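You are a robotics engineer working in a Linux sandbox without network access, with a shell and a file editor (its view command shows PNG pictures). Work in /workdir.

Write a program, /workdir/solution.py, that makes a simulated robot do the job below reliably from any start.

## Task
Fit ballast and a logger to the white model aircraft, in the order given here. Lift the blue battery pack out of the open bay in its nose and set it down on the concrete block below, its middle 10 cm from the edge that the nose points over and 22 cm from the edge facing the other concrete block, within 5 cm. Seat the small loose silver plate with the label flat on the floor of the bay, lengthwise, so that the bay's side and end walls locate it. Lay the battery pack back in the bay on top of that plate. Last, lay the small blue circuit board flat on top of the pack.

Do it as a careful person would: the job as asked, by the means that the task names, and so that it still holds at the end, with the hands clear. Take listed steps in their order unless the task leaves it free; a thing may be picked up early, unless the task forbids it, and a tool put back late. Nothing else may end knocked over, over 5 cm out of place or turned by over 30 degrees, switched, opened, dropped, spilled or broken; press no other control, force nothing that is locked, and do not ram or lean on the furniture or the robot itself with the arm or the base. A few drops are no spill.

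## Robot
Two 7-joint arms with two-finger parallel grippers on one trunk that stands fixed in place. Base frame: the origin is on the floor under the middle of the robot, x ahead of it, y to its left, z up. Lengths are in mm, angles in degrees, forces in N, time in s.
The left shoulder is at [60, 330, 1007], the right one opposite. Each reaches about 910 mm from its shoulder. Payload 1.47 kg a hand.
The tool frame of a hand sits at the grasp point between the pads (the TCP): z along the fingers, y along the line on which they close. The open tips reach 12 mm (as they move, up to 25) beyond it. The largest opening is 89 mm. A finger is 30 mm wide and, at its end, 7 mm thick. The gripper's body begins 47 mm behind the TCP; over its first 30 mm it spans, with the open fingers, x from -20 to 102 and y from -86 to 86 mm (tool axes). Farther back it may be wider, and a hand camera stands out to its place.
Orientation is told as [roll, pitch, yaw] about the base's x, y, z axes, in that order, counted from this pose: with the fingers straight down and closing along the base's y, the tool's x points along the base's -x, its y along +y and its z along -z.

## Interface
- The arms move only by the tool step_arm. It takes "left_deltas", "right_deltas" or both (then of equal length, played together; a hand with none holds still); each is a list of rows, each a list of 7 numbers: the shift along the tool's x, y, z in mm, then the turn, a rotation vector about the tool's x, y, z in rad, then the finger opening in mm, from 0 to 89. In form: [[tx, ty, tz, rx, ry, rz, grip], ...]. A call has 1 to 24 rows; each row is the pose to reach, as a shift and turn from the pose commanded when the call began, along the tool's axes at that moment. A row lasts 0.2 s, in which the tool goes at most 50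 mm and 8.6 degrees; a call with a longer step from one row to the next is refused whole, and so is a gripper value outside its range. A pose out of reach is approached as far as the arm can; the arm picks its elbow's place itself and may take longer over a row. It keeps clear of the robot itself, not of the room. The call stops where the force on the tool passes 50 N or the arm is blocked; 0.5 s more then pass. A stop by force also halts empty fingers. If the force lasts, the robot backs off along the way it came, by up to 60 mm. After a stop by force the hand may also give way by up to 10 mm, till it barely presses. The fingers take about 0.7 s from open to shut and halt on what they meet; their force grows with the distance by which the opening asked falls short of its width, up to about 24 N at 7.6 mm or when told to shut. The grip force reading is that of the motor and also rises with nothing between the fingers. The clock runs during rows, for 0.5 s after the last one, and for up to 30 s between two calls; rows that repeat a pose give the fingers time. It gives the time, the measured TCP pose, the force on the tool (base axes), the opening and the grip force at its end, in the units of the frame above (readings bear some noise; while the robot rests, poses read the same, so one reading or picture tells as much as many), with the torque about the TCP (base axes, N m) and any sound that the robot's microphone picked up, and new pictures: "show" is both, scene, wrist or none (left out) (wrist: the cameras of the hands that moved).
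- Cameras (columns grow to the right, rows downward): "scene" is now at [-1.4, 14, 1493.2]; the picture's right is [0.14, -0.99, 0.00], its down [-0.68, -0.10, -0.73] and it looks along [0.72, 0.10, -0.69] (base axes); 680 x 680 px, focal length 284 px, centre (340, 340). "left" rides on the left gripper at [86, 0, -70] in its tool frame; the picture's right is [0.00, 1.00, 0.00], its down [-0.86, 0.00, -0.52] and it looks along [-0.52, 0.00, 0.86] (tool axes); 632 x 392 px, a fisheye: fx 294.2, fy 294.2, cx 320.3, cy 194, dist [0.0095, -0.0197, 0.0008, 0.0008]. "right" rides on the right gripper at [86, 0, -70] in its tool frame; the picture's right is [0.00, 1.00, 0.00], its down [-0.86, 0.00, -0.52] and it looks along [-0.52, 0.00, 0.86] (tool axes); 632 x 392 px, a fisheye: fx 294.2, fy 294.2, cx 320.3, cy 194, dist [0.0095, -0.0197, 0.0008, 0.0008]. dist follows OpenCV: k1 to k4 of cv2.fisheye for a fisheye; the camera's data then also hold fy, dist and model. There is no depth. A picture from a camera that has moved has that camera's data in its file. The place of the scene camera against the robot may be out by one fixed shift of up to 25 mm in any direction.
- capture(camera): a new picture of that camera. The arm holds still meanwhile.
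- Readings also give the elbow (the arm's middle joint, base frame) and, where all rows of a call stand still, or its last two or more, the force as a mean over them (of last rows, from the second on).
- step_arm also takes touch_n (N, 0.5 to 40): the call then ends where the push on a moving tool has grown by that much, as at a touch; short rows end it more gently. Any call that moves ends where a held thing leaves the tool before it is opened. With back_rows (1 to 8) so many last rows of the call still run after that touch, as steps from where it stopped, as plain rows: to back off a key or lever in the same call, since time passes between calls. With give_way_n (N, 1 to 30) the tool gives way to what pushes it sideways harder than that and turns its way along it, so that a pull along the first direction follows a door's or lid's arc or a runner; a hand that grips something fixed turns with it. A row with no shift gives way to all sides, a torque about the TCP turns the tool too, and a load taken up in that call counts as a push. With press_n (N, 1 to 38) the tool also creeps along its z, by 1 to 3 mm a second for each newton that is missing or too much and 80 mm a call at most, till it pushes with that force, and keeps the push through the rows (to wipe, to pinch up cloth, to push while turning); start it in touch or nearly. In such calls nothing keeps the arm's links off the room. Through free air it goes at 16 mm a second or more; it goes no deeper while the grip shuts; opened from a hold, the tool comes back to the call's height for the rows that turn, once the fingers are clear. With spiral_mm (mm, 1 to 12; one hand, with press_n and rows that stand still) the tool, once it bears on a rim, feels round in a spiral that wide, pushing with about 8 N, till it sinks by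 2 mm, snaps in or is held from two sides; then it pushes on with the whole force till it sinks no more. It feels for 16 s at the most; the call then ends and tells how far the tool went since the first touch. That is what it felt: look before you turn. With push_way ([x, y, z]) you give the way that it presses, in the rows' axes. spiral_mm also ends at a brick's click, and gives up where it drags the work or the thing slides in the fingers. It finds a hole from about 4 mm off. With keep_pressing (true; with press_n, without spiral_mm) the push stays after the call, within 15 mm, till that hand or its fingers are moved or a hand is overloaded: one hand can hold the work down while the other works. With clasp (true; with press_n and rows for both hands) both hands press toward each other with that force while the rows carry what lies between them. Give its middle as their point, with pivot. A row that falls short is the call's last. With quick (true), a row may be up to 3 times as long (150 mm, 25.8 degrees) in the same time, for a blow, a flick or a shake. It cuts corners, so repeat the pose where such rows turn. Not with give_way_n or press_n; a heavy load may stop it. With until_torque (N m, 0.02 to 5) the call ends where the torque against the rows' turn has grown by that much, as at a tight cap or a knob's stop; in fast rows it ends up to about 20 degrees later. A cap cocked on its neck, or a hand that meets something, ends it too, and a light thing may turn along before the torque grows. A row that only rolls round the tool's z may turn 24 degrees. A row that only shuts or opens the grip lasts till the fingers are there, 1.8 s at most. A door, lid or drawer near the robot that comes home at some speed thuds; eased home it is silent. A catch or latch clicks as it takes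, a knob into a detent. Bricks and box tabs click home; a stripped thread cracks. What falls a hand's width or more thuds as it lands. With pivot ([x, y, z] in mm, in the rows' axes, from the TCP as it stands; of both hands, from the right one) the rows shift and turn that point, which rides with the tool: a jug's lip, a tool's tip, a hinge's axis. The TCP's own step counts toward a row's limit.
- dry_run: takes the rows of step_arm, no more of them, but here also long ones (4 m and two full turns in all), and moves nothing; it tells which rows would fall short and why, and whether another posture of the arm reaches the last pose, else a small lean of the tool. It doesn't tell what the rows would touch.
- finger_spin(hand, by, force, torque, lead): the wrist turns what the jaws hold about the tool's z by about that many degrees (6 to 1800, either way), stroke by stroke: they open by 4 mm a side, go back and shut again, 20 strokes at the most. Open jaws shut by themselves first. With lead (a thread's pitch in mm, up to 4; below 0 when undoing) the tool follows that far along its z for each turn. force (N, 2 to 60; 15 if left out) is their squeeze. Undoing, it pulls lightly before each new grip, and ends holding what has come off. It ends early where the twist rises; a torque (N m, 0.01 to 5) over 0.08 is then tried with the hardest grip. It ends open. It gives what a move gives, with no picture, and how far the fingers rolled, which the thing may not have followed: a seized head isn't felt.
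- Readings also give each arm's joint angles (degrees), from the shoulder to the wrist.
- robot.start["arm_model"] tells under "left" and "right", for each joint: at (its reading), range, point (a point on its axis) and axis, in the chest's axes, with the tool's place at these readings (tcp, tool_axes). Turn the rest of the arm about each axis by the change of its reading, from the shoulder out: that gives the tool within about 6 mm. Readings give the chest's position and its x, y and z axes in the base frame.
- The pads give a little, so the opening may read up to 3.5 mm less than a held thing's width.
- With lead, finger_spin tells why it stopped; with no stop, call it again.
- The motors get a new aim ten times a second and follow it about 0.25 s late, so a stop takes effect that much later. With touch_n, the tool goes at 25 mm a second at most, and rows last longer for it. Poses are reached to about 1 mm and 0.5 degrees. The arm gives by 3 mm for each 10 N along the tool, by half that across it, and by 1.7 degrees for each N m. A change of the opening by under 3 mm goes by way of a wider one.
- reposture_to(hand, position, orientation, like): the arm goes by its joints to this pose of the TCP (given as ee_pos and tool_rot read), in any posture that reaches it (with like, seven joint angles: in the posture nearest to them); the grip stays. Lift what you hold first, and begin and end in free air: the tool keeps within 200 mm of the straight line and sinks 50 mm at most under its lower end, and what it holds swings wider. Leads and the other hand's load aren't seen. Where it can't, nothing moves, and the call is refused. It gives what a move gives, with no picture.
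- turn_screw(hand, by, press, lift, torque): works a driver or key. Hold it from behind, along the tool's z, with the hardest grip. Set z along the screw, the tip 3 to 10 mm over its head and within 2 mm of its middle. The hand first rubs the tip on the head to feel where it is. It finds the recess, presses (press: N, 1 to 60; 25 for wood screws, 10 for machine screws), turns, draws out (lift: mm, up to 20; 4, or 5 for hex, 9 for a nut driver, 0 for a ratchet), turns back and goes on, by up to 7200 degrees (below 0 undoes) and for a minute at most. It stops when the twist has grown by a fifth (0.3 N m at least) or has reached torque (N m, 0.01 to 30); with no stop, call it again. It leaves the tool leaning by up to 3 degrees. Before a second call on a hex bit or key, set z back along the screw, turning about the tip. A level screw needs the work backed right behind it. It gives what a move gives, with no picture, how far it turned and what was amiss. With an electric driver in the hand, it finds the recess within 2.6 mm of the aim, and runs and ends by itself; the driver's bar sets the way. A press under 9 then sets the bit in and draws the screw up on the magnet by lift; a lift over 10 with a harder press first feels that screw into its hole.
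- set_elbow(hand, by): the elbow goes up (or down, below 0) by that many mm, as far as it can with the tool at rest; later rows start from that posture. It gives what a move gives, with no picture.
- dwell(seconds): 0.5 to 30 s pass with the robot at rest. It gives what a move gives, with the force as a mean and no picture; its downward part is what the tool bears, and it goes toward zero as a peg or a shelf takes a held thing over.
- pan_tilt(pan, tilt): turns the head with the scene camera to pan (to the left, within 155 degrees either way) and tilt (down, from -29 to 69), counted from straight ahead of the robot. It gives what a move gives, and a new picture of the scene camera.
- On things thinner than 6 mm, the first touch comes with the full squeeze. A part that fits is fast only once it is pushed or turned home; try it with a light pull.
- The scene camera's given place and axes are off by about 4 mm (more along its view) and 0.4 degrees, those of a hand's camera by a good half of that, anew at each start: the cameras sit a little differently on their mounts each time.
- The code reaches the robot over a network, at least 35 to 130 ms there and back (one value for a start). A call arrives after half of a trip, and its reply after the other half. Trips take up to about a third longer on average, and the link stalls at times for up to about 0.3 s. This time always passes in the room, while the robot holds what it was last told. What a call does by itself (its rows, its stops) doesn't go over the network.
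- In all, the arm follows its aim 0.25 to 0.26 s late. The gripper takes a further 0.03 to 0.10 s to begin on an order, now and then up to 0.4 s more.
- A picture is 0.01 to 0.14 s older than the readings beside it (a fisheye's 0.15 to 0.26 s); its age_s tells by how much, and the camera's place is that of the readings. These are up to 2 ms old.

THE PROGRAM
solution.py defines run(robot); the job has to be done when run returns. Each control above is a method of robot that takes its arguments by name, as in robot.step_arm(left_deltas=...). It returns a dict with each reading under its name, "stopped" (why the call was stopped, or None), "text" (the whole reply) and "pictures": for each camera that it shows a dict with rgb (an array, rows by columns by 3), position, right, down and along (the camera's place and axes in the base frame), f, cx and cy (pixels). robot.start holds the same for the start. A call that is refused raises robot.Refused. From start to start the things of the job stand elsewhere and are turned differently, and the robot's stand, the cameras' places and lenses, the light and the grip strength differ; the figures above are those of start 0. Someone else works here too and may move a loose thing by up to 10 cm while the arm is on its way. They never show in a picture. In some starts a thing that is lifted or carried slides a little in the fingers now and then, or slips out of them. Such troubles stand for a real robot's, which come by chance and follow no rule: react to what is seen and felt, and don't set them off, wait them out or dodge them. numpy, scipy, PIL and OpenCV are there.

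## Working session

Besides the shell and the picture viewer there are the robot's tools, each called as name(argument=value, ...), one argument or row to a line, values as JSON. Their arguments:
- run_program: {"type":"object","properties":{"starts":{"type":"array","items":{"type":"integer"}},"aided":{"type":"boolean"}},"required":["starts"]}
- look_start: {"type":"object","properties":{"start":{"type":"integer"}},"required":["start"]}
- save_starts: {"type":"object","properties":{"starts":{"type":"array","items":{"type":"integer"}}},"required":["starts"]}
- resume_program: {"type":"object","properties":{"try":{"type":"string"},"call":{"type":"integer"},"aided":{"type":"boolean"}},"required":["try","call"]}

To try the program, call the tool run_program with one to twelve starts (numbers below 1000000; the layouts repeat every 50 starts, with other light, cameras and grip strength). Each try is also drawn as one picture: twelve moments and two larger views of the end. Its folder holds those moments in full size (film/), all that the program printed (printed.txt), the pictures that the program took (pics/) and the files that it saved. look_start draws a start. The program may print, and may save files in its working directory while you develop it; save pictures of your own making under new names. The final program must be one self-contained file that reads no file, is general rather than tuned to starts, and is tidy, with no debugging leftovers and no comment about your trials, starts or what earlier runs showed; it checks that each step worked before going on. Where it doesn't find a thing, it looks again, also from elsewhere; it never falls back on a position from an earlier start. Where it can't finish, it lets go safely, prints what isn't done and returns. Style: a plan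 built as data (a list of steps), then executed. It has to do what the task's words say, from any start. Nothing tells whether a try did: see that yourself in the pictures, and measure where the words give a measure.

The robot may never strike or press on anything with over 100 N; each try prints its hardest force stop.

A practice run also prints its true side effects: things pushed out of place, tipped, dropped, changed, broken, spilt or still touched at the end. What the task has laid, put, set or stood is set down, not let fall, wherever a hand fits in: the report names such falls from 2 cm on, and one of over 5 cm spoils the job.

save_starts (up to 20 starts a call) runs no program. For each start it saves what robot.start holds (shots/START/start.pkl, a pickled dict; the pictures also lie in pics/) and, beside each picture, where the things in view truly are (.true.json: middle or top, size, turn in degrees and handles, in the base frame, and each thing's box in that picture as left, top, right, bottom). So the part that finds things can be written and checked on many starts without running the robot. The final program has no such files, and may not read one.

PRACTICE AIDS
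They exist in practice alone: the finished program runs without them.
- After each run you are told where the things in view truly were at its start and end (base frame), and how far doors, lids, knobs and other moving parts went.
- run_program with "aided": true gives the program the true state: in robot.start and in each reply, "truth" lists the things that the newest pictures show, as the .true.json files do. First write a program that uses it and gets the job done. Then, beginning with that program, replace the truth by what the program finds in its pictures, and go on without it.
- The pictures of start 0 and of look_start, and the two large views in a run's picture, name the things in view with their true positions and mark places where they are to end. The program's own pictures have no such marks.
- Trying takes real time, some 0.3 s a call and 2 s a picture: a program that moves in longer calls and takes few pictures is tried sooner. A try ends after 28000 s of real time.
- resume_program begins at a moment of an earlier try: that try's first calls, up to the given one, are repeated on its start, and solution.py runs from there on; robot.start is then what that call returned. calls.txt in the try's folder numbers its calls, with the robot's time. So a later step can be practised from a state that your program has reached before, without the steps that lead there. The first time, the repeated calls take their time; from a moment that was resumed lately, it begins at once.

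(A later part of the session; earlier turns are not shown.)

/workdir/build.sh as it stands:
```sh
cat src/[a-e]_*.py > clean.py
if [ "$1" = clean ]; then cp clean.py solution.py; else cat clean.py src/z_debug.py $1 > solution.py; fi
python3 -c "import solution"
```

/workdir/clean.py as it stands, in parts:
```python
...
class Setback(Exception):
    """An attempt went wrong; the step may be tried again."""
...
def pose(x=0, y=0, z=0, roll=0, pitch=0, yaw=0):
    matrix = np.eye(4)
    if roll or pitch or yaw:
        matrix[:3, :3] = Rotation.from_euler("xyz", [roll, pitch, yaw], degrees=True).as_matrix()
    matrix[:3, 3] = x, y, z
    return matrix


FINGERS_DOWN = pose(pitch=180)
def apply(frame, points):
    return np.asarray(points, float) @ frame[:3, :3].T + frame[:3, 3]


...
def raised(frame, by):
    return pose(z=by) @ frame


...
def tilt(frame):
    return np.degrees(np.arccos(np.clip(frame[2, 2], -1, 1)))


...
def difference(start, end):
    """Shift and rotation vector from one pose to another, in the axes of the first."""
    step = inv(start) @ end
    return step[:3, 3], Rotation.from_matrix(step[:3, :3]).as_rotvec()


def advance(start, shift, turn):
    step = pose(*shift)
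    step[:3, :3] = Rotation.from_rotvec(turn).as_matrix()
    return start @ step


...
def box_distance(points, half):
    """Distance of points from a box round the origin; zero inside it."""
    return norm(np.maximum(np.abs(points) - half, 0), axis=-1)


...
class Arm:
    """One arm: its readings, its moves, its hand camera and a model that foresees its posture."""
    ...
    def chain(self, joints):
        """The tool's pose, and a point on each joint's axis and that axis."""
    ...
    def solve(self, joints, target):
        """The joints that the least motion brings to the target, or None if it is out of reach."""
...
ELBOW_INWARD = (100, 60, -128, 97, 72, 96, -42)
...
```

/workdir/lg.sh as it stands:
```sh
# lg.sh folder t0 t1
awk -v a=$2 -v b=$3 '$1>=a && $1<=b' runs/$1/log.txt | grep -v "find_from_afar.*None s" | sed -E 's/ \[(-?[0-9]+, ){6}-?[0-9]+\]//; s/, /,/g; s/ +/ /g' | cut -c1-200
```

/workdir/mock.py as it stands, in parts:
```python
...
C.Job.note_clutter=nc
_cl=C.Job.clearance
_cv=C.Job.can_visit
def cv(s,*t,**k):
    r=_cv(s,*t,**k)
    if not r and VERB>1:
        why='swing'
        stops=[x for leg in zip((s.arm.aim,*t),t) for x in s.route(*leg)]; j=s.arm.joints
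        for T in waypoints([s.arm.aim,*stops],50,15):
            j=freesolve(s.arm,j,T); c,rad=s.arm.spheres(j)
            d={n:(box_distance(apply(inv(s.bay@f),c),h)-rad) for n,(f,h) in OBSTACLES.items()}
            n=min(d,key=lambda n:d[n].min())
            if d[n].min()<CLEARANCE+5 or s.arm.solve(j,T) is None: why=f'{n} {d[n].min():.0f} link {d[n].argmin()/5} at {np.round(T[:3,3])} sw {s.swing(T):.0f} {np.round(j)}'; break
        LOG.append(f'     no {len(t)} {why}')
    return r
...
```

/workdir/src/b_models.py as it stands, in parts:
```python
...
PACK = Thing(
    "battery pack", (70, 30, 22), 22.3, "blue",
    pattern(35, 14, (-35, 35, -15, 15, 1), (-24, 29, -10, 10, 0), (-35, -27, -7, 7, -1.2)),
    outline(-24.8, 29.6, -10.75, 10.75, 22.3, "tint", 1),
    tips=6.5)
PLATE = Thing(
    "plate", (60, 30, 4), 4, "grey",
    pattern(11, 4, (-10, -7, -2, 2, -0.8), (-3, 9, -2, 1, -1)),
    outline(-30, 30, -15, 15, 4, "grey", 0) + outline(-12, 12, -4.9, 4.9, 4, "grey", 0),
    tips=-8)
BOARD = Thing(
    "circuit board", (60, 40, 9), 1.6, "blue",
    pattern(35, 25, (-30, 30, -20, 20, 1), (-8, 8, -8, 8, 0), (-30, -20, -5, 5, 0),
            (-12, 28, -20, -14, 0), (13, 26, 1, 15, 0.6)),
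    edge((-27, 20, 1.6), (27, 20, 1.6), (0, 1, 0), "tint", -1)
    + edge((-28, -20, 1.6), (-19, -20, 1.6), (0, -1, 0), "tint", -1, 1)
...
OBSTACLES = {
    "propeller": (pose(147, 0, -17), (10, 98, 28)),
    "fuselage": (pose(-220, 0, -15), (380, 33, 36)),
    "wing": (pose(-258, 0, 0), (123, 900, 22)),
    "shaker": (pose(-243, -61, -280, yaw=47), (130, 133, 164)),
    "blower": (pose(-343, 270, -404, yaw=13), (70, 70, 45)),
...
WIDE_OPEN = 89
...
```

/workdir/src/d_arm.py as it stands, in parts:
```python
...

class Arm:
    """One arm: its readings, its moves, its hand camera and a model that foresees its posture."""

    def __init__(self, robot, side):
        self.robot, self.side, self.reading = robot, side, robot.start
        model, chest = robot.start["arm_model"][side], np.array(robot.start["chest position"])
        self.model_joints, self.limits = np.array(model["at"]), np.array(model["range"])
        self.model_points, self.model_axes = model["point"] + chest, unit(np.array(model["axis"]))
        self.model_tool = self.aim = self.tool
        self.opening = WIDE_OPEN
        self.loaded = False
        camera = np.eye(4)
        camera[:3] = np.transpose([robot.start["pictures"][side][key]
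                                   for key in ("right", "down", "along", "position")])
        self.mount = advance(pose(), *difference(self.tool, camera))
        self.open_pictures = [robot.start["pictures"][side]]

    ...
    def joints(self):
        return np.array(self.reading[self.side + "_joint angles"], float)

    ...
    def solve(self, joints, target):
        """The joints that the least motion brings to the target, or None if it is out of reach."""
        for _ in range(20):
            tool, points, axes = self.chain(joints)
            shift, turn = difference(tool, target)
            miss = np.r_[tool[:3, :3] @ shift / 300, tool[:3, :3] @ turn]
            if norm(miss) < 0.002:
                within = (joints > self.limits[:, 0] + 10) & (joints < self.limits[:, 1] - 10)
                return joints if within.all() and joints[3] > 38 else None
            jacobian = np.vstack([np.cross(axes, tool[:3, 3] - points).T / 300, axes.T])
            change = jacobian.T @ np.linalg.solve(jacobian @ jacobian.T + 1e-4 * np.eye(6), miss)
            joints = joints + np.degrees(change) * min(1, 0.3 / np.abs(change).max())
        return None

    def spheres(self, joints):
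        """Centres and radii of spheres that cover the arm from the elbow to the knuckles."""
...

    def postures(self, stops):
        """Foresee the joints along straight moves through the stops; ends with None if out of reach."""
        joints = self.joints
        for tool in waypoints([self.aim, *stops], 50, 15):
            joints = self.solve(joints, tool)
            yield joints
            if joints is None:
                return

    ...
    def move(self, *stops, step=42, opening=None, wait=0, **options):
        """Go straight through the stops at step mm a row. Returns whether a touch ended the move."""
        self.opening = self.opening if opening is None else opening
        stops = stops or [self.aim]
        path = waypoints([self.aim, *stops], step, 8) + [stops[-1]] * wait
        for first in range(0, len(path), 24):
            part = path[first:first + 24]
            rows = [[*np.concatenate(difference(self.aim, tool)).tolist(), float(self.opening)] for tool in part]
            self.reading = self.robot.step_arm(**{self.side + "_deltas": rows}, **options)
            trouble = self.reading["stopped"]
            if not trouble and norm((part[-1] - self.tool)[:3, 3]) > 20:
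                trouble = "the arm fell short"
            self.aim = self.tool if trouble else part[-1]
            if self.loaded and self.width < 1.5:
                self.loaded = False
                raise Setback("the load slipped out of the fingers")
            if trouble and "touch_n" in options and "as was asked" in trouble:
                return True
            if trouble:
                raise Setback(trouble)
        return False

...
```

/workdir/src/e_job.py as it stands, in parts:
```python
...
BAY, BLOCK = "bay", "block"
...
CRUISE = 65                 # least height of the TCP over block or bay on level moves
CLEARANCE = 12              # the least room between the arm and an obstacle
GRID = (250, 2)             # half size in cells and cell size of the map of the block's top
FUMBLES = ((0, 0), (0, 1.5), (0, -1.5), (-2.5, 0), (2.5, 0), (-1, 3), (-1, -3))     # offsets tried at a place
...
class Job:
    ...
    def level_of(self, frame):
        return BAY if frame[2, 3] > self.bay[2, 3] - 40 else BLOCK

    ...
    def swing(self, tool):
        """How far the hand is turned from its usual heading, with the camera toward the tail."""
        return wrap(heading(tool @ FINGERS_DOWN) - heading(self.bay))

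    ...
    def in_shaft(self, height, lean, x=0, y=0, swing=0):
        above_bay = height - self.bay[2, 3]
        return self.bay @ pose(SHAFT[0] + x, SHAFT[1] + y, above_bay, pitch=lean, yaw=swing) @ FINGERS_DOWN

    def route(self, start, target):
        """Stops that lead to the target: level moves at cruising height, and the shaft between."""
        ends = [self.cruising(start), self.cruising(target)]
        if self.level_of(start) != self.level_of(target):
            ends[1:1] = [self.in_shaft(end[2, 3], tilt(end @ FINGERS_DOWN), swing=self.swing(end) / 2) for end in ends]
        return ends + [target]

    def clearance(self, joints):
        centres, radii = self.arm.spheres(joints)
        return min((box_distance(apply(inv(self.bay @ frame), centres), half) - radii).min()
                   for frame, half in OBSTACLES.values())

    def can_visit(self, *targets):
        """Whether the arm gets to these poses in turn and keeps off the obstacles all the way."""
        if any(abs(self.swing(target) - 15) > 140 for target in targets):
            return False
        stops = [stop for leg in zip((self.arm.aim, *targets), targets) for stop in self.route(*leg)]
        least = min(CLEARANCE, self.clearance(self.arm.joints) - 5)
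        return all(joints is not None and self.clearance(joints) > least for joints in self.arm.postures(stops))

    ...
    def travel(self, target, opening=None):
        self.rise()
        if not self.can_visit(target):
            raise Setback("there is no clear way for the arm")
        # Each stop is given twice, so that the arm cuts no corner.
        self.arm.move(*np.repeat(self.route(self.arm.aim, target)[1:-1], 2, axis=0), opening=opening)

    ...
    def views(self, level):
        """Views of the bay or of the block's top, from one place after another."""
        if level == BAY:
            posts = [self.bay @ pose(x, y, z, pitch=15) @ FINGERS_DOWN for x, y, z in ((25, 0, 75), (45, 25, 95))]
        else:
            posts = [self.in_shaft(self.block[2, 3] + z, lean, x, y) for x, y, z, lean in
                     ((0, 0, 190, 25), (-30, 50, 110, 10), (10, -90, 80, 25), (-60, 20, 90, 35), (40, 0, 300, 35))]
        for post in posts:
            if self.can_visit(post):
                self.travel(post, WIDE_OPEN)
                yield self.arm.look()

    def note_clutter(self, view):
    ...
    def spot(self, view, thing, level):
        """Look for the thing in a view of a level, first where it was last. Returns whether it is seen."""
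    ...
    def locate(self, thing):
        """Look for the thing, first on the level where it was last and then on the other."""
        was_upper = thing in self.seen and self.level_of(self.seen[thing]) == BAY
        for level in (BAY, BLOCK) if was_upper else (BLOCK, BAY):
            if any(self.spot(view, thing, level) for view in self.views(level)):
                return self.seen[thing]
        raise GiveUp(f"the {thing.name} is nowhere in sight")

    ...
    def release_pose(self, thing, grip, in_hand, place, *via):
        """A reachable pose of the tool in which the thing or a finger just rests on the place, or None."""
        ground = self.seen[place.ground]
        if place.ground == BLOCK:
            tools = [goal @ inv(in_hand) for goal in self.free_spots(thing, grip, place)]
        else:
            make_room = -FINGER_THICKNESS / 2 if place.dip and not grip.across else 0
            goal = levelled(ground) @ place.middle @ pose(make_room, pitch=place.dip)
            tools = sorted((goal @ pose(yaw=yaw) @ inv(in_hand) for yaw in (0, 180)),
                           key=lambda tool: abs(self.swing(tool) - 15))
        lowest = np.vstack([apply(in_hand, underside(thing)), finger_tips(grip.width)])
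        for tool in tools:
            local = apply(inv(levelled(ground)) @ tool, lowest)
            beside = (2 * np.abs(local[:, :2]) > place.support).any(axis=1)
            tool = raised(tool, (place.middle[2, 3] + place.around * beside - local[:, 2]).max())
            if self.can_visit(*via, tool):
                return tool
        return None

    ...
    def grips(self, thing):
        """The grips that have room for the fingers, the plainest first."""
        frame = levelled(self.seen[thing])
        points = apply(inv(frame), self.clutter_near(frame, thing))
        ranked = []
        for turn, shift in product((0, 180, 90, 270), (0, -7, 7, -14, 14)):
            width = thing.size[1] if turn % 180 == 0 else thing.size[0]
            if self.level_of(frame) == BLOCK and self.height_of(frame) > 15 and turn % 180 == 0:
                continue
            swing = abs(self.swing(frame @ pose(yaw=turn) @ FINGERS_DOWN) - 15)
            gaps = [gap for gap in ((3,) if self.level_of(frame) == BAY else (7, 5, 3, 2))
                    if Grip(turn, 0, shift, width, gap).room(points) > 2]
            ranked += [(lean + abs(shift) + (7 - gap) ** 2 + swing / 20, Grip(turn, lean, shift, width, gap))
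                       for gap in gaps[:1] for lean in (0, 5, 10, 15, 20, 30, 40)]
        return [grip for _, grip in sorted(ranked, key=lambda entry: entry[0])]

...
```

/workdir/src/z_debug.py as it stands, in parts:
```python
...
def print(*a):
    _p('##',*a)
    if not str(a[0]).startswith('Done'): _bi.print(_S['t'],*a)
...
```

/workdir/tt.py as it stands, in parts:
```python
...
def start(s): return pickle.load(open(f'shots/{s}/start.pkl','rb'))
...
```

```bash
cd /workdir; python3 - <<'E'
import re
for s in (0,1,6,16,22):
    print('==',s)
    for l in open(f'runs/008_start{s}/log.txt'):
        if 'PIC' in l:
            a=re.findall(r'\[[^\]]*\]',l)
            p=eval(a[0]);r=eval(a[1])
            if (730<p[2]<745 or (1065<p[2]<1072 and 14<r[1]<16)): print(l[:7],a[0],a[3])
E
grep -h "F \[" runs/008_start16/log.txt | sed -n 45,62p | cut -c1-190
```

```text
== 0
  19.6  [453.6, -47.3, 737.8] [120, 90, -79, 124, 113, 63, -43]
  26.6  [573.6, 88.5, 1069.9] [87, 59, -108, 93, 68, 93, -46]
  54.9  [454.0, -47.9, 741.0] [119, 84, -77, 123, 109, 57, -45]
 112.6  [571.8, 89.6, 1069.1] [90, 51, -103, 94, 60, 87, -44]
 124.6  [455.1, -49.3, 740.3] [117, 79, -75, 122, 107, 52, -46]
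 154.9  [572.6, 89.0, 1068.9] [93, 40, -96, 95, 49, 78, -39]
 160.0  [453.9, -49.4, 739.3] [112, 65, -66, 121, 101, 40, -49]
 186.9  [571.1, 87.8, 1069.0] [93, 40, -96, 95, 49, 78, -39]
== 1
  12.7  [639.7, 158.3, 1067.9] [70, 55, -99, 83, 67, 92, -51]
  19.9  [521.6, 23.1, 736.6] [106, 83, -77, 121, 112, 60, -57]
  26.8  [643.2, 157.8, 1069.6] [69, 55, -99, 81, 68, 93, -51]
  40.8  [642.8, 163.6, 1067.5] [70, 50, -95, 83, 62, 88, -50]
  49.5  [642.8, 158.2, 1067.7] [71, 47, -92, 83, 59, 86, -49]
  77.4  [521.6, 21.8, 741.7] [99, 64, -66, 120, 102, 43, -62]
  92.2  [524.5, 19.9, 743.4] [99, 64, -66, 120, 102, 43, -62]
 116.7  [526.7, 20.4, 741.3] [99, 65, -67, 119, 102, 45, -62]
 170.3  [642.1, 160.5, 1068.4] [71, 48, -92, 82, 59, 86, -49]
 182.2  [528.6, 22.3, 740.7] [100, 69, -70, 120, 105, 49, -61]
 213.9  [642.5, 159.1, 1067.5] [70, 37, -81, 84, 47, 78, -44]
 219.0  [524.5, 20.2, 740.9] [93, 55, -58, 119, 98, 33, -64]
 243.9  [642.6, 159.2, 1068.2] [69, 33, -77, 84, 43, 75, -42]
== 6
   9.7  [536.1, 124.7, 1067.6] [95, 59, -114, 104, 65, 93, -52]
  11.8  [536.1, 123.8, 1069.8] [95, 59, -114, 103, 65, 93, -52]
  19.5  [419.7, -14.9, 738.7] [127, 86, -77, 133, 113, 60, -47]
  26.1  [536.2, 121.7, 1071.3] [98, 53, -111, 103, 60, 88, -49]
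  55.0  [420.2, -14.2, 742.1] [124, 75, -74, 132, 110, 52, -50]
 112.0  [536.6, 122.2, 1070.6] [104, 42, -107, 105, 50, 78, -44]
 123.7  [419.3, -15.1, 740.9] [122, 68, -71, 131, 107, 44, -52]
 141.2  [420.4, -14.1, 741.0] [120, 65, -69, 131, 106, 41, -53]
 174.9  [537.2, 122.6, 1070.2] [112, 26, -104, 106, 34, 68, -34]
 180.0  [418.7, -14.0, 741.0] [112, 50, -60, 130, 102, 27, -59]
 207.9  [537.8, 122.6, 1069.9] [113, 23, -104, 106, 31, 67, -32]
== 16
  10.0  [539.1, 124.3, 1069.4] [94, 58, -113, 103, 65, 93, -52]
  12.1  [539.0, 122.6, 1071.7] [94, 58, -113, 102, 65, 93, -51]
  19.3  [415.1, -13.3, 738.6] [128, 85, -77, 134, 114, 60, -47]
  26.0  [535.4, 121.6, 1071.9] [98, 53, -111, 103, 60, 88, -49]
  54.0  [418.9, -12.0, 741.8] [125, 76, -75, 133, 110, 52, -50]
  98.6  [415.4, -12.4, 734.5] [125, 76, -74, 132, 110, 51, -50]
 149.1  [535.8, 123.4, 1070.5] [103, 44, -108, 105, 52, 81, -46]
 160.4  [419.4, -15.4, 740.6] [123, 72, -73, 132, 108, 48, -51]
 190.4  [536.5, 123.7, 1070.3] [109, 31, -105, 106, 39, 72, -37]
 195.5  [419.2, -16.2, 741.6] [117, 57, -65, 131, 103, 34, -55]
 222.7  [536.0, 122.6, 1069.6] [108, 32, -105, 106, 40, 72, -38]
== 22
  13.1  [606.4, 124.4, 1067.9] [79, 56, -103, 88, 67, 92, -50]
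  20.5  [488.4, -13.7, 736.4] [113, 87, -78, 123, 113, 61, -50]
  27.6  [606.9, 122.3, 1068.8] [79, 57, -104, 88, 68, 93, -49]
  42.0  [608.2, 122.9, 1069.2] [80, 54, -102, 88, 65, 90, -49]
  72.8  [489.6, -13.8, 740.8] [110, 74, -73, 122, 106, 51, -54]
 128.8  [606.4, 123.2, 1068.5] [81, 51, -99, 89, 62, 88, -47]
 140.5  [487.7, -14.0, 739.9] [111, 76, -74, 122, 108, 52, -54]
 172.8  [606.7, 123.2, 1068.7] [83, 38, -90, 90, 48, 78, -42]
 178.0  [489.5, -13.1, 738.9] [104, 61, -64, 121, 101, 38, -58]
 203.4  [608.2, 122.7, 1068.9] [82, 40, -90, 89, 50, 79, -43]
  77.5    . 45 l [545.3, 68.6, 597.2] [-0.2, 0.8, 40.6] w 34.1 0.0 F [-0.5, 0.0, -0.4] [82, 92, -68, 95, 95, 69, -154]   
  78.5    . 46 l [545.1, 68.5, 615.3] [-0.2, 0.8, 40.6] w 34.1 0.1 F [-0.4, -0.1, -0.3] [83, 90, -69, 96, 93, 70, -154]   
  82.0    . 47 l [416.6, -72.7, 661.6] [0.0, 10.3, 145.8] w 88.7 0.1 F [0.5, 0.3, 0.0] [111, 80, -67, 111, 95, 57, -35]   
  83.0    . 48 l [416.7, -72.7, 661.4] [0.0, 10.3, 145.7] w 88.7 0.1 F [0.1, -0.5, 1.1] [111, 80, -67, 111, 95, 57, -35]  PIC 
  85.0    . 49 l [544.3, 66.9, 615.7] [0.1, 0.2, 130.7] w 73.6 0.0 F [0.6, -0.3, 0.1] [82, 88, -67, 97, 91, 67, -63]   
  85.9    . 50 l [544.3, 66.9, 615.7] [0.1, 0.2, 130.8] w 73.6 0.0 F [0.7, -0.7, -0.3] [82, 88, -67, 97, 91, 67, -63]  PIC 
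  87.3    . 51 l [545.3, 67.8, 600.7] [0.1, 0.2, 130.8] w 73.6 0.1 F [0.2, 1.3, 0.3] [81, 89, -66, 95, 92, 66, -63]   
  90.4    . 52 l [545.0, 67.8, 581.7] [0.1, 0.2, 130.8] w 73.6 0.1 F [-0.4, -0.8, 0.2] [80, 91, -64, 94, 93, 64, -63] T  
  91.2    . 53 l [544.9, 68.0, 584.9] [0.1, 0.2, 130.8] w 73.6 0.0 F [-0.2, 0.5, 0.3] [80, 90, -64, 94, 93, 64, -63]   
  92.5    . 54 l [545.9, 67.9, 585.1] [0.1, 0.2, 130.8] w 60.0 28.0 F [-0.3, 0.1, 0.2] [80, 90, -64, 94, 93, 64, -63]   
  93.7    . 55 l [545.5, 68.0, 615.6] [0.1, 0.2, 130.8] w 60.0 28.1 F [0.0, 0.2, -0.4] [82, 88, -67, 97, 91, 67, -63]   
  96.2    . 56 l [420.9, -14.4, 763.9] [-1.0, 4.0, 155.4] w 0.0 22.9 F [-0.1, -0.6, 2.7] [114, 73, -81, 118, 80, 70, -26]   stopped in row 10 (left hand): the held thing left the tool
  97.6    . 57 l [415.4, -12.1, 734.5] [-0.2, 24.4, 145.4] w 88.7 0.0 F [0.3, 0.2, 0.6] [125, 76, -74, 133, 110, 51, -50]   
  98.6    . 58 l [415.4, -12.4, 734.5] [-0.2, 24.4, 145.4] w 88.7 0.0 F [0.3, -1.2, 0.3] [125, 76, -74, 132, 110, 51, -50]  PIC 
 101.9    . 59 l [416.8, -7.1, 608.8] [0.0, -0.5, 148.0] w 73.8 0.0 F [0.3, 0.7, -0.4] [104, 84, -64, 110, 93, 64, -37]   
 102.8    . 60 l [416.8, -7.1, 609.0] [0.0, -0.5, 148.0] w 73.8 0.0 F [-0.3, 0.0, -0.3] [104, 84, -64, 110, 93, 64, -37]  PIC 
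 104.6    . 61 l [417.3, -7.6, 572.5] [0.0, -0.5, 148.0] w 73.8 0.0 F [1.0, -0.6, 0.8] [102, 87, -60, 106, 96, 61, -37]   
 106.2    . 62 l [417.3, -7.3, 567.8] [0.0, -0.5, 148.0] w 74.1 0.1 F [-0.3, -0.3, 0.1] [101, 87, -59, 106, 96, 60, -37] T  stopped in row 5 (left hand): touch
```

```bash
cd /workdir; cat > fe.py <<'E'
import re,glob,sys,numpy as np
A=[];B=[]
for f in sorted(glob.glob(sys.argv[1]+'/log.txt')):
    L=open(f).read().split('\n')
    for i,l in enumerate(L):
        if ' feel ' in l and 'xy' in l:
            t=eval(re.findall(r'\[[^\]]*\]',l)[0])
            a,b=[np.array(eval(re.findall(r'\[[^\]]*\]',L[i-k])[0]))[:2]-t[:2] for k in (2,1)]
            A.append(a);B.append(b)
            if np.hypot(*b)>2: print(f,l[:120],np.round(a,1))
A=np.array(A);B=np.array(B)
print(len(A),A.std(0),B.std(0),(B-A).std(0),(B-.5*A).std(0),np.percentile(np.hypot(*B.T),[50,90,100]),np.percentile(np.hypot(*(B-A).T),[50,90,100]))
E
python3 fe.py "runs/008*"; grep -n "def feel" -A22 src_v1/d_arm.py;  grep -n "def settle" -A16 src_v1/d_arm.py; sh lg.sh 008_start1 33 58; sh lg.sh 008_start16 101 108
```

```text
runs/008_start0/log.txt  101.7 feel set_down [594.8, 74.7, 1021.0, 170.5, 0.2, 55.9] err 8.1 xy [2.2, -0.1] [ 2.  -0.4]
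runs/008_start0/log.txt  133.9 feel pick_up [579.2, 25.0, 575.0, 180.0, -20.0, 41.2] err None xy [1.7, -1.1] [ 1.5 -1.7]
runs/008_start1/log.txt   46.4 feel pick_up [661.4, 145.0, 1027.2, 180.0, 0.0, -35.8] err 13.7 xy [0.9, 5.0] [1.6 4.7]
runs/008_start1/log.txt  163.5 feel set_down [664.7, 144.3, 1021.3, 170.0, 0.0, 55.9] err 0.2 xy [0.9, -2.4] [-0.4 -1.6]
runs/008_start1/log.txt  226.7 feel pick_up [575.6, -43.8, 572.0, 180.0, 0.0, 2.3] err 0.3 xy [0.1, -2.0] [-0.2 -0.8]
runs/008_start16/log.txt  106.2 feel pick_up [421.1, -10.3, 567.7, 180.0, 0.0, -31.7] err 0.1 xy [-3.8, 3.0] [-3.8  2.7]
runs/008_start16/log.txt  169.3 feel pick_up [542.6, 64.4, 574.4, 180.0, -15.0, 41.2] err None xy [2.4, 1.4] [1.6 1.2]
runs/008_start22/log.txt   64.7 feel set_down [621.5, 66.1, 583.5, 180.0, 1.1, -49.4] err 3.9 xy [-0.9, -1.9] [-1.3 -1.2]
runs/008_start22/log.txt  121.9 feel set_down [629.7, 110.3, 1021.1, 170.4, 0.3, 55.6] err -0.1 xy [1.3, -2.6] [ 0.3 -3.3]
runs/008_start22/log.txt  149.8 feel pick_up [615.5, 61.6, 575.2, 180.0, -20.0, 40.6] err None xy [1.7, -2.6] [ 1.6 -1.2]
runs/008_start6/log.txt  164.5 feel set_down [555.3, 104.3, 1029.7, -179.9, -16.6, 55.7] err 2.4 xy [2.4, 0.2] [3.1 0.8]
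73 [1.16077442 1.12350315] [0.94005346 1.09407898] [0.7674021  0.73852515] [0.63202368 0.74541886] [0.80622577 2.18229316 5.08035432] [0.86023253 1.49998509 3.        ]
125:    def feel_down(self, depth, step=1.5):
126-        """Go down by at most depth. Returns whether something was touched."""
127-        return self.move(raised(self.aim, -depth), step=step, touch_n=3)
128-
129-    def reposture(self, target, like):
130-        angles = Rotation.from_matrix((target @ FINGERS_DOWN)[:3, :3]).as_euler("xyz", degrees=True)
131-        self.reading = self.robot.reposture_to(hand=self.side, position=target[:3, 3].tolist(),
132-                                               orientation=angles.tolist(), like=list(like))
133-        self.aim = self.tool
134-        if self.reading["stopped"]:
135-            raise Setback(self.reading["stopped"])
136-
137-    # ---- camera
138-
139-    def look(self, held_boxes=()):
140-        """A picture taken once the arm is still. The hand and what it holds count as out of sight."""
141-        self.move(wait=1, show="wrist")
142-        picture = self.reading["pictures"][self.side]
143-        if self.opening == WIDE_OPEN:
144-            self.open_pictures.append(picture)
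145-        hidden = [apply(self.tool, box) for box in (*hand_boxes(self.width), *held_boxes)]
146-        return View(picture, self.tool @ self.mount, hidden)
147-
116:    def settle(self, target):
117-        """Go slowly to the target and take out what error is left."""
118-        self.move(target, step=12, wait=1)
119-        for _ in range(2):
120-            error = target[:3, 3] - self.tool[:3, 3]
121-            if norm(error[:2]) < 0.6:
122-                break
123-            self.move(pose(*0.8 * error) @ self.aim)
124-
125-    def feel_down(self, depth, step=1.5):
126-        """Go down by at most depth. Returns whether something was touched."""
127-        return self.move(raised(self.aim, -depth), step=step, touch_n=3)
128-
129-    def reposture(self, target, like):
130-        angles = Rotation.from_matrix((target @ FINGERS_DOWN)[:3, :3]).as_euler("xyz", degrees=True)
131-        self.reading = self.robot.reposture_to(hand=self.side, position=target[:3, 3].tolist(),
132-                                               orientation=angles.tolist(), like=list(like))
 34.4 . 18 l [663.6,145.6,1026.8] [-0.1,0.0,145.7] w 36.4 0.0 F [-1.3,0.7,0.6] T stopped in row 17 (left hand): touch
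 34.4 feel pick_up [663.4,144.6,1027.2,180.0,0.0,-34.2] err -0.4 xy [0.2,1.0]
 35.1 . 19 l [664.2,144.3,1027.0] [-0.1,0.0,145.7] w 35.7 0.1 F [1.5,1.0,1.7] 
 36.3 . 20 l [664.3,143.3,1027.2] [0.0,0.0,145.7] w 29.9 26.4 F [-0.4,-0.4,2.7] 
 37.7 . 21 l [663.4,144.6,1059.3] [-0.1,0.0,145.7] w 16.0 3.2 F [0.8,-0.1,-0.9] 
 38.7 . 22 l [635.4,113.2,1059.3] [0.0,0.1,145.1] w 0.2 21.5 F [-0.4,-1.8,0.3] stopped in row 3 (left hand): the held thing left the tool
 38.7 ## Setback: the load slipped out of the fingers
 39.9 . 23 l [642.8,163.8,1067.6] [0.2,15.1,146.2] w 89.0 0.1 F [0.5,-0.4,0.0] 
 40.8 . 24 l [642.8,163.6,1067.5] [0.1,15.0,146.2] w 89.0 0.0 F [-0.3,-0.5,0.4] PIC 
 40.8 find locate15 v 7 battery pack [661.1,145.3,1005.2,-0.9,-0.1,144.4] s 0.86 m 1.0 true [661.0,145.0,1005.0] -126.0 0 ERR [0.1 0.3 0.2]
 40.8 Grip(turn=0,lean=0,shift=0,width=30,gap=3) ['PARKING']
 42.3 . 25 l [661.1,149.9,1057.8] [0.1,0.0,144.8] w 35.6 0.1 F [0.7,-0.7,0.1] 
 43.3 . 26 l [661.2,149.9,1057.9] [0.2,0.1,144.8] w 35.6 0.0 F [-0.2,-0.2,-0.5] PIC 
 43.3 find hover15 v 8 battery pack [661.3,145.1,1005.2,-0.1,0.6,144.2] s 0.87 m 1.0 true [661.0,145.0,1005.0] -126.0 0 ERR [0.3 0.1 0.2]
 44.4 . 27 l [663.0,149.7,1045.4] [0.1,0.1,144.8] w 35.6 0.0 F [0.3,0.1,-0.1] 
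 46.4 . 28 l [662.3,150.0,1040.9] [0.2,0.1,144.8] w 35.6 0.2 F [-0.7,-0.4,0.4] T stopped in row 7 (left hand): touch
 46.4 feel pick_up [661.4,145.0,1027.2,180.0,0.0,-35.8] err 13.7 xy [0.9,5.0]
 46.4 ## Setback: a finger came down on something beside the battery pack
 47.3 . 29 l [662.4,149.6,1058.9] [0.1,0.1,144.9] w 35.6 0.1 F [-0.3,0.2,-0.1] 
 48.5 . 30 l [642.7,158.5,1067.8] [-0.4,15.0,145.6] w 88.9 0.1 F [0.2,-0.7,0.4] 
 49.5 . 31 l [642.8,158.2,1067.7] [-0.4,14.9,145.6] w 88.3 0.1 F [0.5,0.7,0.5] PIC 
 49.5 find locate15 v 9 battery pack [659.9,145.0,1004.8,1.5,-0.4,144.4] s 0.87 m 1.0 true [660.0,145.0,1005.0] -126.0 0 ERR [-0.1 0. -0.2]
 49.5 Grip(turn=0,lean=0,shift=0,width=30,gap=3) ['PARKING']
 51.0 . 32 l [660.1,144.6,1057.9] [-0.2,-0.3,144.1] w 36.2 0.1 F [0.0,1.1,-0.8] 
 51.9 . 33 l [660.0,144.8,1058.2] [-0.2,-0.2,144.1] w 36.2 0.0 F [0.5,-0.6,0.4] PIC 
 51.9 find hover15 v 10 battery pack [660.3,145.4,1005.2,0.3,0.4,144.2] s 0.88 m 1.0 true [660.0,145.0,1005.0] -126.0 0 ERR [0.3 0.4 0.2]
 53.0 . 34 l [659.8,144.8,1046.1] [-0.2,-0.2,144.1] w 36.2 0.0 F [-0.2,-1.0,-0.2] 
 56.6 . 35 l [661.5,144.9,1026.7] [-0.2,-0.2,144.1] w 36.2 0.4 F [-0.1,-0.7,1.3] T stopped in row 15 (left hand): touch
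 56.6 feel pick_up [660.3,145.3,1027.2,180.0,0.0,-35.8] err -0.5 xy [1.2,-0.4]
 57.3 . 36 l [659.5,145.3,1026.7] [0.0,0.3,144.1] w 36.2 0.1 F [3.1,0.1,2.6] 
 101.9 . 59 l [416.8,-7.1,608.8] [0.0,-0.5,148.0] w 73.8 0.0 F [0.3,0.7,-0.4] 
 102.8 . 60 l [416.8,-7.1,609.0] [0.0,-0.5,148.0] w 73.8 0.0 F [-0.3,0.0,-0.3] PIC 
 102.8 find hover15 v 16 plate [421.1,-10.3,550.4,0.0,-0.0,58.3] s 0.93 m 0.91 true [421.0,-10.0,552.0] 58.0 0 ERR [ 0.1 -0.3 -1.6]
 104.6 . 61 l [417.3,-7.6,572.5] [0.0,-0.5,148.0] w 73.8 0.0 F [1.0,-0.6,0.8] 
 106.2 . 62 l [417.3,-7.3,567.8] [0.0,-0.5,148.0] w 74.1 0.1 F [-0.3,-0.3,0.1] T stopped in row 5 (left hand): touch
 106.2 feel pick_up [421.1,-10.3,567.7,180.0,0.0,-31.7] err 0.1 xy [-3.8,3.0]
 106.9 . 63 l [420.4,-11.5,570.3] [0.0,-0.5,147.9] w 73.6 0.0 F [0.9,0.4,-0.7] 
```

```bash
cd /workdir; python3 - <<'E'
import re,tt
from clean import *
class R: pass
for s in (0,1,6,12):
    r=R(); r.start=tt.start(s); a=Arm(r,'left')
    print('==',s, r.start['left_elbow'],a.chain(a.joints)[1][3])
    for l in open(f'runs/008_start{s}/log.txt'):
        if 'PIC' in l:
            q=re.findall(r'\[[^\]]*\]',l)
            p=eval(q[0]);rr=eval(q[1]);j=np.array(eval(q[3]),float)
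            if float(l[:7])<60 or 155<float(l[:7])<190:
                T=pose(*p,*rr)@FINGERS_DOWN; k=a.solve(np.array(ELBOW_INWARD,float),T)
                print(l[:7],np.round(p),np.round(rr[1:]),np.round(a.chain(j)[1][3]),None if k is None else np.round(a.chain(k)[1][3]))
E
```

```text
== 0 [49.3, 399.0, 1297.6] [  53.27631204  398.92196482 1296.5942167 ]
   7.0  [ 521.   81. 1199.] [ 30. 150.] [  58.   98. 1193.] [  60.   90. 1183.]
  10.2  [ 573.   88. 1058.] [ 15. 146.] [ 119.   86. 1167.] [ 121.   83. 1161.]
  12.3  [ 571.   89. 1063.] [ 15. 146.] [ 118.   89. 1172.] [ 119.   83. 1163.]
  15.2  [ 454.  -49. 1057.] [ 25. 146.] [ -20.   68. 1124.] [ -14.   57. 1099.]
  19.6  [454. -47. 738.] [ 25. 146.] [-42.  50. 997.] [-49.  56. 967.]
  26.6  [ 574.   88. 1070.] [ 15. 146.] [ 123.   90. 1172.] [ 122.   86. 1165.]
  29.1  [ 594.   73. 1059.] [ -0. 145.] [ 200.  124. 1171.] [ 200.  121. 1167.]
  43.8  [583.  29. 614.] [  0. 131.] [175.  59. 962.] [175.  58. 966.]
  52.4  [ 448. -107.  661.] [ 10. 146.] [ 22.  35. 997.] [ 13.  41. 955.]
  54.9  [454. -48. 741.] [ 25. 145.] [ -37.   49. 1026.] [-48.  55. 969.]
  57.6  [491. -44. 617.] [ -0. 136.] [ 95.  36. 976.] [ 88.  37. 960.]
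 160.0  [454. -49. 739.] [ 25. 146.] [   2.   57. 1112.] [-48.  56. 968.]
 162.9  [ 514. -103.  616.] [  0. 129.] [ 151.   47. 1007.] [129.  45. 955.]
 177.1  [ 592.   75. 1060.] [   0. -124.] [ 194.  128. 1180.] [ 207.  111. 1145.]
 186.9  [ 571.   88. 1069.] [ 15. 146.] [ 103.  143. 1235.] [ 120.   85. 1165.]
== 1 [64.0, 435.1, 1286.0] [  65.71193354  435.69949116 1285.22412882]
   6.9  [ 520.   80. 1200.] [ 30. 150.] [  58.   98. 1193.] [  60.   90. 1183.]
  10.6  [ 643.  160. 1061.] [ 15. 146.] [ 189.  127. 1182.] [ 190.  122. 1175.]
  12.7  [ 640.  158. 1068.] [ 15. 146.] [ 189.  127. 1182.] [ 188.  122. 1177.]
  15.6  [ 523.   21. 1060.] [ 25. 146.] [  37.   72. 1154.] [  41.   58. 1127.]
  19.9  [522.  23. 737.] [ 25. 146.] [  29.   35. 1031.] [ 21.  35. 997.]
  26.8  [ 643.  158. 1070.] [ 15. 146.] [ 193.  129. 1182.] [ 191.  124. 1178.]
  29.3  [ 664.  145. 1058.] [  0. 146.] [ 274.  190. 1159.] [ 271.  186. 1159.]
  40.8  [ 643.  164. 1068.] [ 15. 146.] [ 185.  140. 1199.] [ 191.  124. 1178.]
  43.3  [ 661.  150. 1058.] [  0. 145.] [ 265.  187. 1169.] [ 267.  182. 1161.]
  49.5  [ 643.  158. 1068.] [ 15. 146.] [ 179.  146. 1208.] [ 190.  123. 1176.]
  51.9  [ 660.  145. 1058.] [ -0. 144.] [ 264.  187. 1170.] [ 267.  181. 1161.]
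 159.0  [ 664.  142. 1059.] [   0. -124.] [ 226.  147. 1173.] [ 235.  134. 1148.]
 170.3  [ 642.  160. 1068.] [ 15. 146.] [ 180.  142. 1204.] [ 191.  124. 1178.]
 182.2  [529.  22. 741.] [ 25. 146.] [  60.   46. 1095.] [  28.   34. 1001.]
 186.3  [649.  96. 615.] [  20. -139.] [191.  66. 966.] [172.  71. 911.]
== 6 [31.9, 380.4, 1299.2] [  34.40350018  378.84041477 1299.31908604]
   6.9  [ 520.   79. 1199.] [ 30. 150.] [  58.   97. 1192.] [  61.   90. 1183.]
   9.7  [ 536.  125. 1068.] [ 15. 145.] [  87.   86. 1176.] [  92.   78. 1163.]
  11.8  [ 536.  124. 1070.] [ 15. 145.] [  87.   86. 1176.] [  92.   79. 1163.]
  14.7  [ 419.  -13. 1061.] [ 25. 146.] [ -48.   72. 1109.] [ -45.   64. 1091.]
  19.5  [420. -15. 739.] [ 25. 146.] [ -76.   65. 1015.] [-85.  74. 963.]
  26.1  [ 536.  122. 1071.] [ 15. 146.] [  78.  102. 1198.] [  92.   79. 1164.]
  28.6  [ 557.  108. 1060.] [  0. 146.] [ 150.  119. 1196.] [ 157.  102. 1171.]
  43.6  [546.  66. 614.] [  0. 131.] [144.  45. 988.] [139.  45. 974.]
  52.4  [416. -74. 661.] [ 10. 146.] [  -5.   40. 1028.] [-25.  50. 953.]
  55.0  [420. -14. 742.] [ 25. 146.] [ -58.   64. 1069.] [-84.  73. 965.]
  58.4  [416.  26. 617.] [  -0. -172.] [  34.   35. 1033.] [  0.  45. 944.]
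 161.2  [ 558.  106. 1060.] [  15. -125.] [ 116.   99. 1186.] [ 149.   63. 1105.]
 174.9  [ 537.  123. 1070.] [ 15. 146.] [  63.  202. 1276.] [  94.   79. 1164.]
 180.0  [419. -14. 741.] [ 25. 146.] [  12.   89. 1175.] [-86.  74. 964.]
 183.1  [ 475. -104.  616.] [  0. 174.] [ 127.   42. 1041.] [ 85.  40. 945.]
== 12 [24.6, 374.3, 1298.6] [  25.28556393  372.43838566 1299.61909808]
   7.1  [ 520.   80. 1200.] [ 30. 150.] [  58.   97. 1192.] [  61.   91. 1184.]
  11.3  [ 678.  130. 1058.] [ 15. 145.] [ 221.  139. 1169.] [ 222.  137. 1165.]
  13.4  [ 674.  127. 1067.] [ 15. 145.] [ 220.  140. 1170.] [ 221.  138. 1168.]
  16.3  [ 559.  -14. 1061.] [ 25. 145.] [  70.   73. 1157.] [  78.   61. 1133.]
  21.0  [556. -13. 735.] [ 25. 145.] [  64.   33. 1030.] [ 56.  32. 995.]
  28.0  [ 678.  124. 1069.] [ 15. 145.] [ 227.  145. 1169.] [ 226.  142. 1168.]
  30.8  [ 695.  112. 1059.] [ 10. 145.] [ 268.  178. 1156.] [ 266.  175. 1155.]
  45.9  [687.  70. 612.] [ 10. 146.] [248. 103. 964.] [244. 102. 953.]
  54.6  [556. -72. 661.] [ 10. 146.] [ 124.   39. 1004.] [113.  40. 968.]
  57.1  [559. -14. 741.] [ 25. 146.] [  69.   35. 1049.] [ 56.  32. 996.]
  59.9  [577. -15. 616.] [  0. 151.] [178.  58. 983.] [171.  58. 959.]
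```

```bash
cd /workdir; cp -r src src_v2; cat > p1.py <<'E'
import sys
def sub(f,a,b):
    s=open('src/'+f).read()
    assert s.count(a)==1,(f,a,s.count(a))
    open('src/'+f,'w').write(s.replace(a,b))
E
python3 - <<'E'
from p1 import sub
sub('d_arm.py','''            if norm(miss) < 0.002:
                within = (joints > self.limits[:, 0] + 10) & (joints < self.limits[:, 1] - 10)
                return joints if within.all() and joints[3] > 38 else None
''','''            if norm(miss) < 0.002:
                return joints
''')
sub('d_arm.py','''        self.model_tool = self.aim = self.tool
''','''        self.limits[3, 0] = STRAIGHT_ELBOW
        self.model_tool = self.aim = self.tool
''')
sub('d_arm.py','''class Arm:
''','''STRAIGHT_ELBOW = 27         # the elbow's angle at full reach


class Arm:
''')
sub('d_arm.py','''    def postures(self, stops):''','''    def joint_room(self, joints):
        return min((joints - self.limits[:, 0]).min(), (self.limits[:, 1] - joints).min())

    def postures(self, stops):''')
sub('d_arm.py','''            self.aim = self.tool if trouble else part[-1]
''','''            # The next rows count from the commanded pose, which lies between the asked and the measured one.
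            shift, turn = difference(self.tool, part[-1])
            self.aim = self.tool if trouble else advance(self.tool, shift / 2, turn / 2)
''')
sub('d_arm.py','''    # ---- camera
''','''    def lower_elbow(self, like):
        """The elbow creeps upward as the arm moves about; bring it back near the given posture."""
        wanted = self.solve(np.array(like, float), self.tool)
        if wanted is None:
            return
        excess = self.reading[self.side + "_elbow"][2] - self.chain(wanted)[1][3, 2]
        if excess > 55:
            self.reading = self.robot.set_elbow(hand=self.side, by=float(20 - excess))
            self.aim = self.tool

    # ---- camera
''')
sub('e_job.py','''CLEARANCE = 12              # the least room between the arm and an obstacle
''','''LEEWAY = 12                 # what a plan keeps from obstacles (mm) and from the joints' limits (degrees)
LEAST_LEEWAY = 4            # what must be left of that when the move is made
''')
sub('e_job.py','''            ends[1:1] = [self.in_shaft(end[2, 3], tilt(end @ FINGERS_DOWN), swing=self.swing(end) / 2) for end in ends]
        return ends + [target]

    def clearance(self, joints):
        centres, radii = self.arm.spheres(joints)
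        return min((box_distance(apply(inv(self.bay @ frame), centres), half) - radii).min()
                   for frame, half in OBSTACLES.values())

    def can_visit(self, *targets):''','''            ends[1:1] = [self.in_shaft(end[2, 3], tilt(end @ FINGERS_DOWN), swing=self.swing(end) / 2) for end in ends]
        elif self.level_of(start) == BLOCK:
            low, high = sorted(ends, key=self.height_of)
            ends[1:1] = [raised(high, (low - high)[2, 3])]
        return ends + [target]

    def leeway(self, joints):
        centres, radii = self.arm.spheres(joints)
        gaps = [(box_distance(apply(inv(self.bay @ frame), centres), half) - radii).min()
                for frame, half in OBSTACLES.values()]
        return min(self.arm.joint_room(joints), *gaps)

    def can_visit(self, *targets, leeway=LEEWAY):''')
sub('e_job.py','''        least = min(CLEARANCE, self.clearance(self.arm.joints) - 5)
        return all(joints is not None and self.clearance(joints) > least for''','''        least = min(leeway, self.leeway(self.arm.joints) - 4)
        return all(joints is not None and self.leeway(joints) > least for''')
sub('e_job.py','''        if not self.can_visit(target):
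            raise Setback("there is no clear''','''        if not self.can_visit(target, leeway=LEAST_LEEWAY):
            raise Setback("there is no clear''')
sub('e_job.py','''                self.travel(post, WIDE_OPEN)
''','''                self.travel(post, WIDE_OPEN)
                self.arm.lower_elbow(ELBOW_INWARD)
''')
sub('e_job.py','''            if self.can_visit(*via, tool):''','''            if self.can_visit(*via, tool, leeway=LEEWAY if via or place.ground == BLOCK else LEAST_LEEWAY):''')
sub('e_job.py','''            ranked += [(lean + abs(shift) + (7 - gap) ** 2 + swing / 20, Grip''','''            ranked += [(lean + abs(shift) + (7 - gap) ** 2 + swing / 20 + width / 3, Grip''')
sub('e_job.py','''            if any(self.spot(view, thing, level) for view in self.views(level)):
                return self.seen[thing]
''','''            for view in self.views(level):
                for other in (PACK, PLATE, BOARD):
                    if other is not thing and other in self.seen and level == BLOCK == self.level_of(self.seen[other]):
                        self.spot(view, other, BLOCK)
                if self.spot(view, thing, level):
                    return self.seen[thing]
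''')
E
sed -i 's/_cl=C.Job.clearance/_cl=C.Job.leeway/; s/CLEARANCE+5 or s.arm.solve(j,T) is None/LEEWAY or s.arm.joint_room(j)<LEEWAY/' mock.py
sh build.sh; export OMP_NUM_THREADS=1; (python3 mock.py 1 "range(0,20)" > v/m1.txt &  python3 mock.py 1 "range(20,40)" > v/m2.txt; wait); cat v/m1.txt v/m2.txt | cut -c1-220; grep -l "" runs/007*/log.txt | while read f; do grep -H "hover.*battery pack\|locate.*battery pack" $f | awk '{print $1,$NF}' >/dev/null; done
```

```text
Traceback (most recent call last):
  File "/workdir/mock.py", line 118, in <module>
    for st in eval(sys.argv[2]): go(st,seed)
                                 ~~^^^^^^^^^
  File "/workdir/mock.py", line 112, in go
    r=Rob(st); C.run(r)
               ~~~~~^^^
  File "/workdir/clean.py", line 1022, in run
    if not attempt(robot, action, job, *arguments):
           ~~~~~~~^^^^^^^^^^^^^^^^^^^^^^^^^^^^^^^^
  File "/workdir/clean.py", line 1009, in attempt
    action(*arguments)
    ~~~~~~^^^^^^^^^^^^
  File "/workdir/clean.py", line 935, in find_aircraft
    self.seen[BAY] = levelled(self.locate(PACK))
                              ~~~~~~~~~~~^^^^^^
  File "/workdir/clean.py", line 755, in locate
    for view in self.views(level):
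                ~~~~~~~~~~^^^^^^^
  File "/workdir/clean.py", line 712, in views
    self.arm.lower_elbow(ELBOW_INWARD)
    ~~~~~~~~~~~~~~~~~~~~^^^^^^^^^^^^^^
  File "/workdir/clean.py", line 510, in lower_elbow
    self.reading = self.robot.set_elbow(hand=self.side, by=float(20 - excess))
                   ^^^^^^^^^^^^^^^^^^^^
AttributeError: 'Rob' object has no attribute 'set_elbow'
Traceback (most recent call last):
  File "/workdir/mock.py", line 118, in <module>
    for st in eval(sys.argv[2]): go(st,seed)
                                 ~~^^^^^^^^^
  File "/workdir/mock.py", line 112, in go
    r=Rob(st); C.run(r)
               ~~~~~^^^
  File "/workdir/clean.py", line 1022, in run
    if not attempt(robot, action, job, *arguments):
           ~~~~~~~^^^^^^^^^^^^^^^^^^^^^^^^^^^^^^^^
  File "/workdir/clean.py", line 1009, in attempt
    action(*arguments)
    ~~~~~~^^^^^^^^^^^^
  File "/workdir/clean.py", line 935, in find_aircraft
    self.seen[BAY] = levelled(self.locate(PACK))
                              ~~~~~~~~~~~^^^^^^
  File "/workdir/clean.py", line 755, in locate
    for view in self.views(level):
                ~~~~~~~~~~^^^^^^^
  File "/workdir/clean.py", line 712, in views
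    self.arm.lower_elbow(ELBOW_INWARD)
    ~~~~~~~~~~~~~~~~~~~~^^^^^^^^^^^^^^
  File "/workdir/clean.py", line 510, in lower_elbow
    self.reading = self.robot.set_elbow(hand=self.side, by=float(20 - excess))
                   ^^^^^^^^^^^^^^^^^^^^
AttributeError: 'Rob' object has no attribute 'set_elbow'
```

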